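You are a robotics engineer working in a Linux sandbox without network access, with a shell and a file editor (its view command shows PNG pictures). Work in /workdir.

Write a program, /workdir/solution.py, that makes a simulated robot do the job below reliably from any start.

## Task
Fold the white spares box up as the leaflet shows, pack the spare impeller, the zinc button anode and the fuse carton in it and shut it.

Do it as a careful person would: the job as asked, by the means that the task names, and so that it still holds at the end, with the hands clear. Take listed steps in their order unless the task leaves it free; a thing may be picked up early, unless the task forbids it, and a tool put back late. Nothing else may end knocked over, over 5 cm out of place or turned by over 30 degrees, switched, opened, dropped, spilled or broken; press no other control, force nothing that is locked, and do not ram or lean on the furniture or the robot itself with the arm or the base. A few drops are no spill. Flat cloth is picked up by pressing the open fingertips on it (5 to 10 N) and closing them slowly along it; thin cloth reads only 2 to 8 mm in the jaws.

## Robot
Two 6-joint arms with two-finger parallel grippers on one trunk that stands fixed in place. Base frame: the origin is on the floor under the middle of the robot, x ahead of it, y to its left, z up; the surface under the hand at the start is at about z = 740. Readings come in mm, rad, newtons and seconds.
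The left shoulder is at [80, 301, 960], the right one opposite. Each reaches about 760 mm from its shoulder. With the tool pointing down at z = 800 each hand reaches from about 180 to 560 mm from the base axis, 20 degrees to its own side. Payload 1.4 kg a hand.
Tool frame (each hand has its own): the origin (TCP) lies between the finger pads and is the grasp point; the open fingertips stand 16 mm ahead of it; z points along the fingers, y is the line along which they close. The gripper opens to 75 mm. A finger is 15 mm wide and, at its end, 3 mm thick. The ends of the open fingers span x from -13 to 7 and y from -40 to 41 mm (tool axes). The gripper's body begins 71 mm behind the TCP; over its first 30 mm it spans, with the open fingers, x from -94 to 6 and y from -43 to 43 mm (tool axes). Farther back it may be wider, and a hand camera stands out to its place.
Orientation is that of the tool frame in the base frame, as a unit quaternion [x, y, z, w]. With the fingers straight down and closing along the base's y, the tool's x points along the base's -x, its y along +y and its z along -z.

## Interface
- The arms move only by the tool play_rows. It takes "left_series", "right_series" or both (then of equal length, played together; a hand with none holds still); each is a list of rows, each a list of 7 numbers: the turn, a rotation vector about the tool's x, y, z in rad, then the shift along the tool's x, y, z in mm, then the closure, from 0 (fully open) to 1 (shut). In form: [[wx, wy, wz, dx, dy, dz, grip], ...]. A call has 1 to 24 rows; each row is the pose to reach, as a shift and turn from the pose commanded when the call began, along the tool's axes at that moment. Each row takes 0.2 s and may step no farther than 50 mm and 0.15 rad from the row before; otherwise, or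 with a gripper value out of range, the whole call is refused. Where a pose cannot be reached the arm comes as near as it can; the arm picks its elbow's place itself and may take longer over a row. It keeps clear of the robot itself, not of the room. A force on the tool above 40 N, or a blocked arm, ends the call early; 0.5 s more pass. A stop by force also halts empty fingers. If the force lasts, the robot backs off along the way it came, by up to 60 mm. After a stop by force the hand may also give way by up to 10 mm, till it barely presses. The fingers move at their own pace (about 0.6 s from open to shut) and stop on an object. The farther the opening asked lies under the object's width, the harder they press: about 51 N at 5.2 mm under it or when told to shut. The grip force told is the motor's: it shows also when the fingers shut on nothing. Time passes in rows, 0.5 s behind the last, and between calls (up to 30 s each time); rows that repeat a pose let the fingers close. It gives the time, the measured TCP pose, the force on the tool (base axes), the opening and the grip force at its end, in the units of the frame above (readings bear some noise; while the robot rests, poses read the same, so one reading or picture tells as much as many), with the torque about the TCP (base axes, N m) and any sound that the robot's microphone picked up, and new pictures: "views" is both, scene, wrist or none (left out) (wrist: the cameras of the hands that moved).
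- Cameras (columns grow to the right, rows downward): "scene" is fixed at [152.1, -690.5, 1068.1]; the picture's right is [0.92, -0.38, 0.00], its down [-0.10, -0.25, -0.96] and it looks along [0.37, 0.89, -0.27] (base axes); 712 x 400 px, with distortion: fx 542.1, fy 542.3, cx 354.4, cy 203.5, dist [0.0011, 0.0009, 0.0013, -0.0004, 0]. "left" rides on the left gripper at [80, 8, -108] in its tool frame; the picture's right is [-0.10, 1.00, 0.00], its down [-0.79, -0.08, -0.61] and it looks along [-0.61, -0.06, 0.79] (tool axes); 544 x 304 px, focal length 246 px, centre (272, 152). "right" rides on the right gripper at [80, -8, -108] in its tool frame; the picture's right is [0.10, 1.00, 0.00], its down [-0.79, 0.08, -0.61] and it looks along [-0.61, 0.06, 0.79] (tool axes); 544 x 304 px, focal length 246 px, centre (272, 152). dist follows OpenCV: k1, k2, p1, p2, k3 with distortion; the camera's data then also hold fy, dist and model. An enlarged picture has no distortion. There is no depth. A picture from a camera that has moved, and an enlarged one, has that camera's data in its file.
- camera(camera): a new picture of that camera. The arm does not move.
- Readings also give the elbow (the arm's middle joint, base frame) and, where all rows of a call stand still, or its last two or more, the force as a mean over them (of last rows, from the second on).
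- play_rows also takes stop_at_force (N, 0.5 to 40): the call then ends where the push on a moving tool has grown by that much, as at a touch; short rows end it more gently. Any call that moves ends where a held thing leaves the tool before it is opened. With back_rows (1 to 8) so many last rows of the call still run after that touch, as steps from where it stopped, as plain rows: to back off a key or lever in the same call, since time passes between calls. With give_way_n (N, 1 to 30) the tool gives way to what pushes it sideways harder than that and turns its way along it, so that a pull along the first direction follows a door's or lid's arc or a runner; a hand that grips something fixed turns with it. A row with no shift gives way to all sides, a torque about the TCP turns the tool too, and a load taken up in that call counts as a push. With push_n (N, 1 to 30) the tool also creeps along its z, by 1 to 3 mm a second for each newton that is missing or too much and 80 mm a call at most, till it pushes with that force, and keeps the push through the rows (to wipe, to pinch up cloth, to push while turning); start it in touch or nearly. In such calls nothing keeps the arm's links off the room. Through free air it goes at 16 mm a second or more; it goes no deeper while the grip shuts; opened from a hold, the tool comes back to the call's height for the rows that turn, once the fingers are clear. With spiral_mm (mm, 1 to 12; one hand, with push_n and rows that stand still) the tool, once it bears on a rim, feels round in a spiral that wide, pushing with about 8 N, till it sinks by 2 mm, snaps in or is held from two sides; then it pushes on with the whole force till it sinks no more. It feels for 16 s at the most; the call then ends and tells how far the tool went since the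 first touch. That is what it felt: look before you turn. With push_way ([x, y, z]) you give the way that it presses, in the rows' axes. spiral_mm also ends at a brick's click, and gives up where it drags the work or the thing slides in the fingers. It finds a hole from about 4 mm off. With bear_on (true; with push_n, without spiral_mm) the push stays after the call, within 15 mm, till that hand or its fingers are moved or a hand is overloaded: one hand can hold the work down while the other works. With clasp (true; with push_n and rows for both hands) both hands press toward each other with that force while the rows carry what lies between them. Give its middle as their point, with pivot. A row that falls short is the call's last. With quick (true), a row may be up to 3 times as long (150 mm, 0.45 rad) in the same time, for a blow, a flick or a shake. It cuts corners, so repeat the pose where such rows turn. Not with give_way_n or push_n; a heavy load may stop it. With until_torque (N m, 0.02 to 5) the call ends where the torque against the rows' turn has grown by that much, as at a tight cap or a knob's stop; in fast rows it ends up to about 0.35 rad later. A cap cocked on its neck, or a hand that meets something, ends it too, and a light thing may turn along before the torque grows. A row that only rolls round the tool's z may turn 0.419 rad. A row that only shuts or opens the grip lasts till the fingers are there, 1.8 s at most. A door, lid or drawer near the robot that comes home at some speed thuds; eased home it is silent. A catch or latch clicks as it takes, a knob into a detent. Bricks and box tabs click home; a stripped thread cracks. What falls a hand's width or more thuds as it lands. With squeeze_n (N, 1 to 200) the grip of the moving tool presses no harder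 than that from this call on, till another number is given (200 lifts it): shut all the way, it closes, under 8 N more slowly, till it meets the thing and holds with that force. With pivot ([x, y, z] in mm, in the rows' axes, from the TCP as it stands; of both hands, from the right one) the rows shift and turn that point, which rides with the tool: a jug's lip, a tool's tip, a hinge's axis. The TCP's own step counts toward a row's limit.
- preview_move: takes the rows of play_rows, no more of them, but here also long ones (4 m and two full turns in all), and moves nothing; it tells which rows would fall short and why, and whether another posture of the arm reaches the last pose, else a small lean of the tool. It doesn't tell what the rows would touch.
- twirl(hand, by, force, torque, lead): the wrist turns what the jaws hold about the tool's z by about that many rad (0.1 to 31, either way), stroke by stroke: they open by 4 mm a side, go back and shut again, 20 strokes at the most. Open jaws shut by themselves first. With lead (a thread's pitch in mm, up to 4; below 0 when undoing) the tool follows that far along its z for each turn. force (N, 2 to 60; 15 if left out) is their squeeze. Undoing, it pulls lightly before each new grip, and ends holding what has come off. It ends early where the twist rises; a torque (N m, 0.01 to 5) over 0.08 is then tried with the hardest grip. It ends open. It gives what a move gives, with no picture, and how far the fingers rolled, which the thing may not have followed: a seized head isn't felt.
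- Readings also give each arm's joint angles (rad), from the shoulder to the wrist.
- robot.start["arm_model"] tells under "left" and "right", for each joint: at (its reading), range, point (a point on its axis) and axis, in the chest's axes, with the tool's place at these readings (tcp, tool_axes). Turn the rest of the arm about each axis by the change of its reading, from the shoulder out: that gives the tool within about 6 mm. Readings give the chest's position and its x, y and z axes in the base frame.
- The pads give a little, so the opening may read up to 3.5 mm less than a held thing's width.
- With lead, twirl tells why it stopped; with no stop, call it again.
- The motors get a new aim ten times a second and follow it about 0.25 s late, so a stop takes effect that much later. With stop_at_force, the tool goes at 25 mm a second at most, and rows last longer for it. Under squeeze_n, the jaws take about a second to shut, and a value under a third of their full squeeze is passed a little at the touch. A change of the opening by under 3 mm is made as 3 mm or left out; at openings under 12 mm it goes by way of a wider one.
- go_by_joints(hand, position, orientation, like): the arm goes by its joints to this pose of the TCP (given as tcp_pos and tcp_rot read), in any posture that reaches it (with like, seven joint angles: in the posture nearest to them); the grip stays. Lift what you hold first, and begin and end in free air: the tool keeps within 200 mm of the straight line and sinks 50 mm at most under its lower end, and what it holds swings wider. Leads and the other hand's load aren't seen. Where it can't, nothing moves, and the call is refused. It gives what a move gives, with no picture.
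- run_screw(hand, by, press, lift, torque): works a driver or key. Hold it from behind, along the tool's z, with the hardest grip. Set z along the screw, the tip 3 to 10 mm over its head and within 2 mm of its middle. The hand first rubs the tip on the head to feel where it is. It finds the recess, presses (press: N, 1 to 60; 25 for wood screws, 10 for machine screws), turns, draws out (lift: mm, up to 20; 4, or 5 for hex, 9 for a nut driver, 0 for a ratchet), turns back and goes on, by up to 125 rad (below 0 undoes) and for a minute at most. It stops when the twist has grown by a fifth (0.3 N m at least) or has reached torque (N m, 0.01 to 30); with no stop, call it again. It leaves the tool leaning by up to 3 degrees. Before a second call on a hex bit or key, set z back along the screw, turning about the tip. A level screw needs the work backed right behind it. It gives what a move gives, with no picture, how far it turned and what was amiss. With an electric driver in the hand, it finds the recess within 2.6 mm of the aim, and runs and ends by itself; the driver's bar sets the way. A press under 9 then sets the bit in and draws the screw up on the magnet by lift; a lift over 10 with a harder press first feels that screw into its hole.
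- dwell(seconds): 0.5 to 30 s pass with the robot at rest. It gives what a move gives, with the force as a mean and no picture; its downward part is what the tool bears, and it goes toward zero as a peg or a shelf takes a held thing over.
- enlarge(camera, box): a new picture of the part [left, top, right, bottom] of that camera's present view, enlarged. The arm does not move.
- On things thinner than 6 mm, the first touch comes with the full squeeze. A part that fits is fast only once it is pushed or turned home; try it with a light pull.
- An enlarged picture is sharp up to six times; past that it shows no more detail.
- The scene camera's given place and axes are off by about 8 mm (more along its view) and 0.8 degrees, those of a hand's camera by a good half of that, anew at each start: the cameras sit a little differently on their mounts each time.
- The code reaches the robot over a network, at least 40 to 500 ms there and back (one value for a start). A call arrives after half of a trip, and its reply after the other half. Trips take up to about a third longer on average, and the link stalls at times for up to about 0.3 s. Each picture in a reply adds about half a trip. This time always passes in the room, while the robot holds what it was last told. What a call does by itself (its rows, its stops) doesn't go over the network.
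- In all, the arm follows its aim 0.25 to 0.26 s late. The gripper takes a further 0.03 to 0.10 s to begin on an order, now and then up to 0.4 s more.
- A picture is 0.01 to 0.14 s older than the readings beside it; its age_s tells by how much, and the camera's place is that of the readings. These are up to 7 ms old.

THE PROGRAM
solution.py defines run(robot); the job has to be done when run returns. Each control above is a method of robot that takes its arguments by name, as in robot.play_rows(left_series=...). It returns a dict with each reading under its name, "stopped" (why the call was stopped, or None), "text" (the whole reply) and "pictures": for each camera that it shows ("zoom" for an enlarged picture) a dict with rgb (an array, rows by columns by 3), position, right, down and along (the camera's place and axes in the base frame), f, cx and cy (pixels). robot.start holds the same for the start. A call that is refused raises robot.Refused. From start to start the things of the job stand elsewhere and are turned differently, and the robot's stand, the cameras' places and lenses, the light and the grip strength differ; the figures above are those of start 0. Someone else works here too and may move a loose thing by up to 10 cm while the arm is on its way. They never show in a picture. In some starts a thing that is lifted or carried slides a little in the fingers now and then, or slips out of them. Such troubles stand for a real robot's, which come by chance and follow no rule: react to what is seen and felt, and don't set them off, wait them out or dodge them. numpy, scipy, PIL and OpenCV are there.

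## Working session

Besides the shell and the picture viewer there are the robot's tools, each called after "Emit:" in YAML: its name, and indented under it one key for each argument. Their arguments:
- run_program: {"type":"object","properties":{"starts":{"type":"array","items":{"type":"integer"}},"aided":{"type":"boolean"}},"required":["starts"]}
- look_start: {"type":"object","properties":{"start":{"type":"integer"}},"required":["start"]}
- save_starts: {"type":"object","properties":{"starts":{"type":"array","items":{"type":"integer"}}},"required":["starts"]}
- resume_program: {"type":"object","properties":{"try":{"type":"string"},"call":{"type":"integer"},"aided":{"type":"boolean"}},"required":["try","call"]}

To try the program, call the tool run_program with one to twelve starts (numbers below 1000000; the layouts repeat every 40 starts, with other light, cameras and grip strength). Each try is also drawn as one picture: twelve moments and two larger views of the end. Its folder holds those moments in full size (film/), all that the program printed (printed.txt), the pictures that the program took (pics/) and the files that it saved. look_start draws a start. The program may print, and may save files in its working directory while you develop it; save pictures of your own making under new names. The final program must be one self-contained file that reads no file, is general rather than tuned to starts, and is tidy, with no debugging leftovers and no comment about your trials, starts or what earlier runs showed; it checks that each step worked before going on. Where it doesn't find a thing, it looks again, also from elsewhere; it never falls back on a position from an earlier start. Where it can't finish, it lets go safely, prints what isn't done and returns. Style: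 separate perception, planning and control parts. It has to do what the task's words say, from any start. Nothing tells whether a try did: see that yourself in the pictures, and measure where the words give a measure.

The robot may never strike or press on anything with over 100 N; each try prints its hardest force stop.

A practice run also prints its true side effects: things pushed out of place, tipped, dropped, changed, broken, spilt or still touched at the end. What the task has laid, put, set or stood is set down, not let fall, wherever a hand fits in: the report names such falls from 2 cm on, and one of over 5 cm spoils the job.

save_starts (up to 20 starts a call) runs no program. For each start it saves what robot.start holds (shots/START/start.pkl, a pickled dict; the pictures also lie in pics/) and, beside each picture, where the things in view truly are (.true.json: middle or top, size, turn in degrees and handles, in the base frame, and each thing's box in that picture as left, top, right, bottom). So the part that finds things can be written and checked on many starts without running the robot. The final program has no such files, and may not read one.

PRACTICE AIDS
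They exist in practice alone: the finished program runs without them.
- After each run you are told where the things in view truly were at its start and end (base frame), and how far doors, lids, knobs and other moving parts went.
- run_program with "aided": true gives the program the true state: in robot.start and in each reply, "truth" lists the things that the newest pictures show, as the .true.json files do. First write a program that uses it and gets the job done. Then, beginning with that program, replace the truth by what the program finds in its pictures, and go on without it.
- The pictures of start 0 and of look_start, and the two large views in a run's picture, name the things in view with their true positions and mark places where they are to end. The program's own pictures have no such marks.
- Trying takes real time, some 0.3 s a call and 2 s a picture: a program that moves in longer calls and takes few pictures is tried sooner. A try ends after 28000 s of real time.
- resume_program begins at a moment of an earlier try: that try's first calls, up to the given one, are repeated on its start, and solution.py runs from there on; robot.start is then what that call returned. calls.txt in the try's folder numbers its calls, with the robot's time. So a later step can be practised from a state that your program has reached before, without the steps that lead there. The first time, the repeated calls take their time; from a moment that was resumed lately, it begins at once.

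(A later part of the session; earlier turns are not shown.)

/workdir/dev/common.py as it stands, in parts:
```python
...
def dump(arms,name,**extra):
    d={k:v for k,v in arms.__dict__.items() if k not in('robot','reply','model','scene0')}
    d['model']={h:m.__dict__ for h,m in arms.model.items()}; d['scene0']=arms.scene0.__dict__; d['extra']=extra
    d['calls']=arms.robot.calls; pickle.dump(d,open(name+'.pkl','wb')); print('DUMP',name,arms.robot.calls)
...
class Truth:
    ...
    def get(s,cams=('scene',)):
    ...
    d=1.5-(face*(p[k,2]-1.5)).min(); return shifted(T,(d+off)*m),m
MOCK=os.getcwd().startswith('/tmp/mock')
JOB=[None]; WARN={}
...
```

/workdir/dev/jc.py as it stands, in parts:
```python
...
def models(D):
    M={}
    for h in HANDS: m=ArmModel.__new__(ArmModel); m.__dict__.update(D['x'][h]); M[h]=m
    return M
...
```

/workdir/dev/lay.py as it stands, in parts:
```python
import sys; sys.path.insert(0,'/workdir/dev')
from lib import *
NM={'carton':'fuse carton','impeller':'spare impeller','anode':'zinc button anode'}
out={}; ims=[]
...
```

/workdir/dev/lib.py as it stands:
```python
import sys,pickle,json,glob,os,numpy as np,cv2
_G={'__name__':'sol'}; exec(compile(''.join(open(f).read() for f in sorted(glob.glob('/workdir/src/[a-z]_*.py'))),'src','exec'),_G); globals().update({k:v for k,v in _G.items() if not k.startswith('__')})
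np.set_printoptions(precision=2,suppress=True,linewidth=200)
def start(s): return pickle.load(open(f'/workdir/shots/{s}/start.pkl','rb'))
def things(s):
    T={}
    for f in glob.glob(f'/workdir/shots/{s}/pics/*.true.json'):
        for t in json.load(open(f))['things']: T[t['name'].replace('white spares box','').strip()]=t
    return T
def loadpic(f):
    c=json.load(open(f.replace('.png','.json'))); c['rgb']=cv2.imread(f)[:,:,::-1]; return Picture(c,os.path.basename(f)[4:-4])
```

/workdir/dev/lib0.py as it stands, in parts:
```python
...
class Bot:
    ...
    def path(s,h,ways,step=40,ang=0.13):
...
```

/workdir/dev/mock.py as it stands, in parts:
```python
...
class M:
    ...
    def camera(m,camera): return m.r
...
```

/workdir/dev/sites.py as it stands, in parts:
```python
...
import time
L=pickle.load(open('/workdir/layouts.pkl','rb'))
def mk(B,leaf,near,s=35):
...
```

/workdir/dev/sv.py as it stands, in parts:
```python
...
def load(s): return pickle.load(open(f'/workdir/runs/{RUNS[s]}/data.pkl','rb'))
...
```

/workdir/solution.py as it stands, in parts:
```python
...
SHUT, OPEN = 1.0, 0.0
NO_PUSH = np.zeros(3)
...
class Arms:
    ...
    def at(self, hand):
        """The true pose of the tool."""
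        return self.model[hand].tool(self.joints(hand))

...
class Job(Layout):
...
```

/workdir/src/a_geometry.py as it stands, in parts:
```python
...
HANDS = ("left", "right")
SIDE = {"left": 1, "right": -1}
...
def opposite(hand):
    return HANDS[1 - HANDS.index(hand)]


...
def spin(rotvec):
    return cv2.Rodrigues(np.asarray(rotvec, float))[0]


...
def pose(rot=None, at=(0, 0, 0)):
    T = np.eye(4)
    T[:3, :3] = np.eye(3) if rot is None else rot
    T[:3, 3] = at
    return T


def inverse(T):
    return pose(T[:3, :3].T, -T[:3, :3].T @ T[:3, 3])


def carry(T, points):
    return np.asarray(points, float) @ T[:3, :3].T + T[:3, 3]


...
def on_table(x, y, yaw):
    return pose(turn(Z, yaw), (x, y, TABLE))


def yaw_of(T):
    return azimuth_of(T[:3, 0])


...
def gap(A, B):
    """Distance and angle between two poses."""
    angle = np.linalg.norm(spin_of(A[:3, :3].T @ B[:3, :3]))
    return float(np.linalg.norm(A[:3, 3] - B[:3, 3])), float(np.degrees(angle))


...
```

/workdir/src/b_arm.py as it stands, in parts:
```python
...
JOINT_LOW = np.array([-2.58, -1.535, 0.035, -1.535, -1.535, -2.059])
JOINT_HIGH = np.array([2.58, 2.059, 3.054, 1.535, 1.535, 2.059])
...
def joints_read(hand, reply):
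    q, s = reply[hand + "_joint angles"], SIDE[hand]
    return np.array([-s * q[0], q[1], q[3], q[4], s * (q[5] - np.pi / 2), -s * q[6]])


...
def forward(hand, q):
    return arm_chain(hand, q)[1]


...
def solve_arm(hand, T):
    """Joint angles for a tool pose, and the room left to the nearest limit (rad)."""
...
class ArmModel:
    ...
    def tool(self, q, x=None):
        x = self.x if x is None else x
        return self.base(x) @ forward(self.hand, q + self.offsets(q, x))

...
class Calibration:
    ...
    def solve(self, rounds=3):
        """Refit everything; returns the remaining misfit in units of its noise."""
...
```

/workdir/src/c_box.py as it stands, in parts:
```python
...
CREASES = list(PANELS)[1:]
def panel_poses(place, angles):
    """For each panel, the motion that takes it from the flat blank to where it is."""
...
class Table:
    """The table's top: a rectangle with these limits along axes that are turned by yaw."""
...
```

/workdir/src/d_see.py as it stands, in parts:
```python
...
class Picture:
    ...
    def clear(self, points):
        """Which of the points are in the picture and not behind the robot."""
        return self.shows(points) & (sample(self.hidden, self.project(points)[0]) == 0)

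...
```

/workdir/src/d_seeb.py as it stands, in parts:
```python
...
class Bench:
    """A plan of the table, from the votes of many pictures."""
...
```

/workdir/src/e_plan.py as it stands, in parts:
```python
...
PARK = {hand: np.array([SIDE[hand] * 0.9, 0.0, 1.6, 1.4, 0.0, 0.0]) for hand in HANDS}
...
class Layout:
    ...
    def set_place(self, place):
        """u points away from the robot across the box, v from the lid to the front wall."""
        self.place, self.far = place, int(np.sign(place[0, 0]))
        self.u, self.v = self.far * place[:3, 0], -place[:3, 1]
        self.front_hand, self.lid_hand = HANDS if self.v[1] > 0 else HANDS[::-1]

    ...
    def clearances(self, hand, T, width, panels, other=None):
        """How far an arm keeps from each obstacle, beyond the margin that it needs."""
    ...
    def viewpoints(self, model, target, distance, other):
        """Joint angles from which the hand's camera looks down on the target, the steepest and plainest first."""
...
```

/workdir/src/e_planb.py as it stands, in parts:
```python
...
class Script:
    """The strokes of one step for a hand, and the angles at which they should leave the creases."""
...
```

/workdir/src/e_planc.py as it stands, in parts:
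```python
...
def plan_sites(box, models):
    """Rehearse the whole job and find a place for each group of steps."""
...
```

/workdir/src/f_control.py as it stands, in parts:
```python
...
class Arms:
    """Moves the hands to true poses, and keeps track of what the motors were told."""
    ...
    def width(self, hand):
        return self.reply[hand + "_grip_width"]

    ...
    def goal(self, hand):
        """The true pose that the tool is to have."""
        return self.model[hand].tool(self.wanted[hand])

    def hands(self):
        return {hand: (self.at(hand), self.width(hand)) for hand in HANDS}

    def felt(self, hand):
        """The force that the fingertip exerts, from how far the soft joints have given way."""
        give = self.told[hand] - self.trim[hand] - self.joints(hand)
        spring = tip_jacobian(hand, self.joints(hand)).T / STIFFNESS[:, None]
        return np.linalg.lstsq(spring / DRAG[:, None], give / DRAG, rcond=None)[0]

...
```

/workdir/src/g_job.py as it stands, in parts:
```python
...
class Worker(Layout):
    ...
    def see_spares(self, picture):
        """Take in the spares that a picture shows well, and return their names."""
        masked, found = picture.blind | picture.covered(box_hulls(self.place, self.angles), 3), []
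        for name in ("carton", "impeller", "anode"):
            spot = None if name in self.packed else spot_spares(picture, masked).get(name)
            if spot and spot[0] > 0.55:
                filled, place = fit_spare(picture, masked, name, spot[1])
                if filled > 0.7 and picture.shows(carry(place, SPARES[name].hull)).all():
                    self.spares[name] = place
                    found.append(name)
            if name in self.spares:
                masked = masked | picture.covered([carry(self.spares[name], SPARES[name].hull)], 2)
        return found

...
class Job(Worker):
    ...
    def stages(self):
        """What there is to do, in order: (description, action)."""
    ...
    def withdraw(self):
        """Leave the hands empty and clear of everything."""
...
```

```bash
cd /workdir && cat > dev/h.py <<'E'


# ---------------- development harness ----------------
import pickle, os, sys, time, types, traceback, gzip
np.set_printoptions(precision=1, suppress=True, linewidth=220)
RESUME = None; UNTIL = None; TRUST = False
_LOG = open('log.txt', 'w')
def log(*a): print(*a, file=_LOG, flush=True)
_m = types.ModuleType('sol'); sys.modules['sol'] = _m
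def _export():
    for k, v in list(globals().items()):
        if isinstance(v, type) and not v.__module__.startswith(('scipy', 'numpy')): v.__module__ = 'sol'; setattr(_m, k, v)
CENTRES={'':('floor',(0,0)),'right back ear':('back ear+',(123,102.6)),'left back ear':('back ear-',(-123,102.6)),'right lid wing':('wing+',(112.3,204.6)),'left lid wing':('wing-',(-112.3,204.6)),'back wall':('back',(0,103.2)),'right side':('side+',(123.1,0)),'left side':('side-',(-123.1,0)),'lid':('lid',(0,201.3)),'inner wall':('inner',(0,-162.5)),'wall top':('top',(0,-133.1)),'front wall':('front',(0,-103.2)),'lid flap':('flap',(0,294.7)),'right front ear':('front ear+',(123,-102.5)),'left front ear':('front ear-',(-123,-102.5))}
ITEMS={'spare impeller':'impeller','zinc button anode':'anode','fuse carton':'carton'}
def short(k): return k.replace(' ear','E').replace('front','f').replace('back','b').replace('side','s').replace('wing','w').replace('inner','in')
class Truth:
    def __init__(s): s.B=None; s.ang=dict.fromkeys(CREASES,0.0); s.W=np.eye(4); s.items={}; s.fresh=set(); s.tilt=0
    def update(s,L):
        T={t['name'].replace('white spares box','').strip():t for t in L}
        for k,n in ITEMS.items():
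            if k in T: s.items[n]=(T[k]['centre'],T[k].get('yaw',0),T[k].get('tilt',0))
        if '' in T:
            s.tilt=T[''].get('tilt',0)
            s.B=on_table(*T['']['centre'][:2],T['']['yaw'])
        fresh={CENTRES[k][0] for k,t in T.items() if 'now' in t and k in CENTRES}
        for k,t in T.items():
            if 'now' in t and k in CENTRES: s.ang[CENTRES[k][0]]=t['now']
        s.fresh|=fresh
        seen=[(CENTRES[k],t['centre']) for k,t in T.items() if k in CENTRES]
        if len(seen)>2 and s.B is not None:
            free=[n for n in('back','lid','side+','side-','front','top') if n not in fresh]
            x0=np.r_[s.B[:2,3],yaw_of(s.B),[s.ang[n] for n in free]]
            def f(x):
                P=panel_poses(on_table(*x[:3]),{**s.ang,**dict(zip(free,x[3:]))})
                return np.r_[np.concatenate([carry(P[n],[*c,1.5])-q for (n,c),q in seen]),0.05*(x-x0)]
            s.B=on_table(*least_squares(f,x0).x[:3])
class Counted:
    def __init__(s,robot,calls=0): s.inner=robot; s.calls=calls; s.start=robot.start; s.Refused=robot.Refused; s.truth=Truth()
    def __getattr__(s,n):
        f=getattr(s.inner,n)
        def g(**k):
            s.calls+=1; r=f(**k)
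            if n=='camera' and r.get('truth'): s.truth.update(r['truth'])
            for l in r.get('text','').split('\n'):
                if l and not re.match(r'(clock|left_|right_|chest|left joints|right joints)',l) and n not in('camera','enlarge'): log('   TEXT',s.calls,l[:130])
            return r
        return g
def pl(T): return f"({T[0,3]:.0f},{T[1,3]:.0f},{yaw_of(T):.1f})"
def angs(a,keys=None): return ' '.join(f"{short(k)}={v:.0f}" for k,v in a.items() if (abs(v)>2.5 if keys is None else k in keys))
def wrap_method(cls,name):
    def deco(f):
        old=getattr(cls,name); setattr(cls,name,lambda self,*a,**k:f(old,self,*a,**k)); return f
    return deco
LOOKS=[]
_locate_box=locate_box
def locate_box(pictures,place,angles,before):
    st=_locate_box(pictures,place,angles,before); LOOKS.append((list(pictures),place,dict(angles),dict(before),st)); return st
def slim(p):
    q=copy.copy(p); q.classes=None; return q
@wrap_method(Worker,'look')
def _look(old,j,hands,before=None,subject=()):
    r=j.arms.robot; t=r.truth; t.fresh=set(); LOOKS.clear(); t0=time.process_time()
    try: old(j,hands,before,subject)
    finally:
        if LOOKS:
            pics,place,angles,bef,st=LOOKS[-1]; s=f"  look {r.calls} {hands[0][0]}{len(pics)} {pl(st.place)} wrong {st.wrong:.0f} {angs(st.angles,subject)} [{time.process_time()-t0:.0f}s]"
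            if t.B is not None:
                D=inverse(t.W@t.B)@st.place; s+=f" err({D[0,3]:.1f},{D[1,3]:.1f},{yaw_of(D):.1f}) "+' '.join(f"{short(k)}:{st.angles[k]:.0f}/{t.ang[k]:.0f}" for k in CREASES if k in t.fresh and(abs(st.angles[k]-t.ang[k])>3.5 or k in subject))+(f' tilt{t.tilt}' if t.tilt else '')
            log(s)
            with gzip.open(f'look{r.calls:04d}.pkl.gz','wb',compresslevel=1) as f: pickle.dump(dict(pics=[slim(p) for p in pics],pal=j.palettes,place=place,angles=angles,before=bef,state=tuple(st),B=None if t.B is None else t.W@t.B,ang=dict(t.ang),fresh=set(t.fresh)),f)
    if TRUST and t.B is not None: j.set_place(t.W@t.B); j.angles.update({k:t.ang[k] for k in t.fresh})
@wrap_method(Worker,'travel')
def _travel(old,j,hand,q,grip=None):
    old(j,hand,q,grip)
    if j.tight<-1: log('   tight route',hand,round(j.tight),j.arms.robot.calls)
@wrap_method(Worker,'see_spares')
def _see(old,j,p):
    f=old(j,p); t=j.arms.robot.truth
    log('  spares',j.arms.robot.calls,p.camera[0],*[f"{n}{pl(j.spares[n])}"+(f" err{(j.spares[n][:3,3]-carry(t.W,t.items[n][0]))[:2]}" if n in t.items else '') for n in f]); return f
@wrap_method(Worker,'perform')
def _perform(old,j,script):
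    c=j.arms.robot.calls
    try: old(j,script)
    finally: log('  script',getattr(script,'name',''),f"{c}-{j.arms.robot.calls}",f"w{j.arms.width(script.hand):.1f}")
_sinit=Script.__init__
def _named(self,*a,**k): _sinit(self,*a,**k); self.name=sys._getframe(1).f_code.co_name
Script.__init__=_named
@wrap_method(Job,'recover')
def _recover(old,j,h): log('  RECOVER',j.arms.robot.calls,h); old(j,h)
@wrap_method(Job,'grasp')
def _grasp(old,j,name,plan):
    tr=old(j,name,plan); log('  grasp',name,j.arms.robot.calls,tr and (tr.hand,pl(tr.take),round(np.degrees(np.arccos(-tr.take[2,2]))),'->',pl(tr.put),round(j.arms.width(tr.hand),1))); return tr
@wrap_method(Job,'calibrate')
def _cal(old,j,hand,count):
    c=j.arms.robot.calls; p=old(j,hand,count); t=j.arms.robot.truth
    if t.B is not None: t.W=j.place@inverse(t.B)
    log('  calibrate',hand,f"{c}-{j.arms.robot.calls}",pl(j.place),'true',t.B is not None and pl(t.B),'misfit',round(j.calibration.solve(1),2),'tips',j.calibration.fingertips.get(hand) is not None); return p
SENT=[]
@wrap_method(Arms,'send')
def _send(old,a,orders,o):
    old(a,orders,o); SENT.append((a.robot.calls,{h:(a.at(h),a.goal(h),a.felt(h),a.width(h),a.push[h]) for h in HANDS},list(orders)))
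def checkpoint(j,k):
    r=j.arms.robot; reply=j.arms.reply; j.arms.robot=None; j.arms.reply={k:v for k,v in reply.items() if k not in('pictures','truth')}
    try:
        with gzip.open(f'stage{k:02d}.pkl.gz','wb',compresslevel=1) as f: pickle.dump((j,r.calls,r.truth),f)
    finally: j.arms.robot=r; j.arms.reply=reply
def run(robot):
    _export(); first=0
    if RESUME:
        job,calls,truth=pickle.load(gzip.open(RESUME)); job.arms.robot=Counted(robot,calls); job.arms.robot.truth=truth; job.arms.reply=robot.start; first=int(RESUME.split('stage')[1][:2])+1
        for site in job.sites.values(): site.box=job
    else: job=Job(Arms(Counted(robot)))
    r=job.arms.robot; what='start'
    try:
        for k,(what,action) in enumerate(job.stages()):
            if k<first: continue
            if UNTIL is not None and k>UNTIL: break
            log(f"STAGE {k} {what} call {r.calls} clock {job.arms.reply['clock']:.0f} {time.strftime('%H:%M:%S')}"); action()
            if k==0: log('  leaflet',pl(job.leaflet),'table',yaw_of(job.table.place),job.table.low,job.table.high,' | '.join(f"{n} {pl(s.place)}={s.score:.0f}" for n,s in job.sites.items()))
            checkpoint(job,k); log('  saved',k,r.calls)
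        else: print('ALL DONE',r.calls); log('ALL DONE',angs(job.angles),'TRUE',angs(r.truth.ang))
        if UNTIL is None: job.withdraw()
    except Exception as e:
        print('FAILED',what,r.calls,repr(e)[:200]); log('FAILED',what,traceback.format_exc()[-900:])
    pickle.dump(SENT,open('sent.pkl','wb'))
E
cat > dev/mock2.py <<'E'
"""kinematic dry run with true perception: python3 dev/mock2.py LAYOUT..."""
import sys,pickle,os,json,time,numpy as np
os.makedirs('/tmp/mock',exist_ok=True); os.chdir('/tmp/mock'); sys.path.insert(0,'/workdir/dev')
from lib import *
from lib import _G
L=pickle.load(open('/workdir/layouts.pkl','rb'))
REAL=pickle.load(open('/workdir/real.pkl','rb')) if os.path.exists('/workdir/real.pkl') else {}
class Refused(Exception): pass
class M:
    Refused=Refused
    def __init__(m,st): m.start=st; m.r=dict(st); m.aim={h:forward(h,joints_read(h,st)) for h in HANDS}; m.calls=0; m.w=None
    def put(m,h,T):
        q,room=solve_arm(h,T); sg=SIDE[h]; m.aim[h]=T
        m.r[h+'_joint angles']=[-sg*q[0],q[1],0,q[2],q[3],np.pi/2+sg*q[4],-sg*q[5]]; return room,q
    def play_rows(m,**k):
        m.r=dict(m.r,stopped=None,text=''); m.calls+=1
        for h in HANDS:
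            rows=k.get(h+'_series')
            if rows:
                A=m.aim[h]; prev=A; assert len(rows)<=24
                for r in rows:
                    T=A@pose(spin(r[:3]),r[3:6]); d,a=gap(prev,T); prev=T
                    assert d<50 and a<8.59
                    m.put(h,T)
                m.r[h+'_grip_width']=75*(1-rows[-1][6])
        return m.r
    def dwell(m,seconds): return m.r
NOTE={}; CUR=['']
def note(k,v):
    k=CUR[0]+':'+k
    if v<NOTE.get(k,1e9): NOTE[k]=round(v)
_play=Arms.play
def play(a,series,**o):
    j=J[0]
    for h,rows in series.items():
        g=opposite(h)
        for i,(q,push,grip) in enumerate(rows):
            if i%3 and i<len(rows)-1: continue
            oth=a.model[g].tool(series[g][min(i,len(series[g])-1)][0]) if g in series else a.goal(g)
            c=j.clearances(h,a.model[h].tool(q),75*(1-grip),{},(oth,a.width(g))); c.pop('table'); c.pop('spares',0)
            c['joint']=np.degrees(min((q-JOINT_LOW).min(),(JOINT_HIGH-q).min()))
            for k,v in c.items():
                if v<(-8 if k=='arm' else -2): note(k,v)
    _play(a,series,**o)
Arms.play=play; Arms.settle=lambda *a,**k:None
J=[None]
class MJ(Job):
    def survey(j):
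        d=L[j.s]; j.arms.play({h:[(PARK[h],NO_PUSH,OPEN)] for h in HANDS}); j.set_place(d['B'])
        if j.s in REAL: j.leaflet,j.table,j.spares=REAL[j.s][0],Table(*REAL[j.s][1]),dict(REAL[j.s][2])
        else:
            j.leaflet=d['L']; j.table=Table(*d['o']); T=things(j.s)
            for k,n in {'spare impeller':'impeller','zinc button anode':'anode','fuse carton':'carton'}.items(): j.spares[n]=on_table(*T[k]['centre'][:2],T[k].get('yaw',0))
        j.bench=Bench(j.place); j.bench.votes['all']+=5; j.bench.votes['table']+=5
        j.sites=plan_sites(j,j.models)
    def calibrate(j,*a): pass
    def look(j,hands,before=None,subject=()):
        h=hands[0]; q=next(j.viewpoints(j.models[h],j.place[:3,3],300,j.arms.hands()[opposite(h)]),None)
        if q is None: note('noview',0)
        else: j.travel(h,q)
        j.seen=True
    def photograph(j,c): return None
    def see_spares(j,p): return list(j.spares)
    def check_grip(j,*a): pass
    def travel(j,h,q,grip=None):
        Job.travel(j,h,q,grip)
        if j.tight<-3: note('route',j.tight)
    def perform(j,s):
        s.strokes=[k._replace(reads=None) for k in s.strokes]; Job.perform(j,s); j.arms.clicks+=1
    def set_aside(j,name,taken):
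        a=j.spares[name]; Job.set_aside(j,name,taken); j.moves.append(f"{name[0]}{a[:2,3].round().astype(int)}>{j.spares[name][:2,3].round().astype(int)}".replace(' ',','))
for s in map(int,sys.argv[1:]):
    r=M(start(s)); j=MJ(Arms(r)); j.s=s; j.moves=[]; J[0]=j; NOTE.clear(); t=time.time(); res='ok'
    try:
        for k,(what,act) in enumerate(j.stages()): CUR[0]=str(k); act()
    except Trouble as e: res=f'TROUBLE {what}: {e}'
    except KeyError as e: res='nodata'
    print(s,res,f"{time.time()-t:.0f}s c{r.calls}",' '.join(f"{n[0]}{x.place[0,3]:.0f},{x.place[1,3]:.0f}={x.score:.0f}" for n,x in j.sites.items() if n=='tray' or x.score<8),*j.moves,NOTE,flush=True)
E
python3 -c "
import pickle; L=pickle.load(open('layouts.pkl','rb')); print(L[35])"; python3 dev/mock2.py 35
```

```text
{'B': array([[-9.99390827e-01,  3.48994967e-02,  0.00000000e+00,
         3.54000000e+02],
       [-3.48994967e-02, -9.99390827e-01,  0.00000000e+00,
         5.50000000e+01],
       [ 0.00000000e+00,  0.00000000e+00,  1.00000000e+00,
         7.40000000e+02],
       [ 0.00000000e+00,  0.00000000e+00,  0.00000000e+00,
         1.00000000e+00]]), 'L': array([[ 9.84807753e-01,  1.73648178e-01,  0.00000000e+00,
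         6.20000000e+02],
       [-1.73648178e-01,  9.84807753e-01,  0.00000000e+00,
        -3.00000000e+01],
       [ 0.00000000e+00,  0.00000000e+00,  1.00000000e+00,
         7.40000000e+02],
       [ 0.00000000e+00,  0.00000000e+00,  0.00000000e+00,
         1.00000000e+00]]), 'o': (0, np.float64(229.0), np.float64(-650.0), np.float64(645.0)), 'items': {'carton': array([[-7.77145961e-01, -6.29320391e-01,  0.00000000e+00,
         4.22000000e+02],
       [ 6.29320391e-01, -7.77145961e-01,  0.00000000e+00,
        -4.25000000e+02],
       [ 0.00000000e+00,  0.00000000e+00,  1.00000000e+00,
         7.40000000e+02],
       [ 0.00000000e+00,  0.00000000e+00,  0.00000000e+00,
         1.00000000e+00]]), 'impeller': array([[-7.31353702e-01, -6.81998360e-01,  0.00000000e+00,
         3.14000000e+02],
       [ 6.81998360e-01, -7.31353702e-01,  0.00000000e+00,
         3.60000000e+02],
       [ 0.00000000e+00,  0.00000000e+00,  1.00000000e+00,
         7.40000000e+02],
       [ 0.00000000e+00,  0.00000000e+00,  0.00000000e+00,
         1.00000000e+00]]), 'anode': array([[-6.15661475e-01, -7.88010754e-01,  0.00000000e+00,
         4.08000000e+02],
       [ 7.88010754e-01, -6.15661475e-01,  0.00000000e+00,
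         2.93000000e+02],
       [ 0.00000000e+00,  0.00000000e+00,  1.00000000e+00,
         7.40000000e+02],
       [ 0.00000000e+00,  0.00000000e+00,  0.00000000e+00,
         1.00000000e+00]])}}
35 ok 14s c238 t386,60=14 a[408,293]>[470,360] c[,422,-425]>[,430,-480] {'2:arm': -9, '3:arm': -9, '4:arm': -18, '5:arm': -12, '11:arm': -18}
```

```bash
cd /workdir && ls && wc -l src/* && cat b.sh
```

```text
__pycache__
b.sh
dev
geo.py
layouts.pkl
mont.py
old
pics
runs
shots
solution.py
src
start0
tab.py
tmp.png
   136 src/a_geometry.py
   170 src/b_arm.py
   157 src/c_box.py
   208 src/d_see.py
   147 src/d_seeb.py
   116 src/d_seec.py
   221 src/e_plan.py
   333 src/e_planb.py
   212 src/e_planc.py
   165 src/f_control.py
   504 src/g_job.py
  2369 total
#!/bin/bash
# ./b.sh            -> clean solution ; ./b.sh dev/x.py ... -> with dev harness
cd /workdir; cat $(LC_ALL=C ls src/[a-z]_*.py) "$@" > solution.py; python3 -m py_compile solution.py
```

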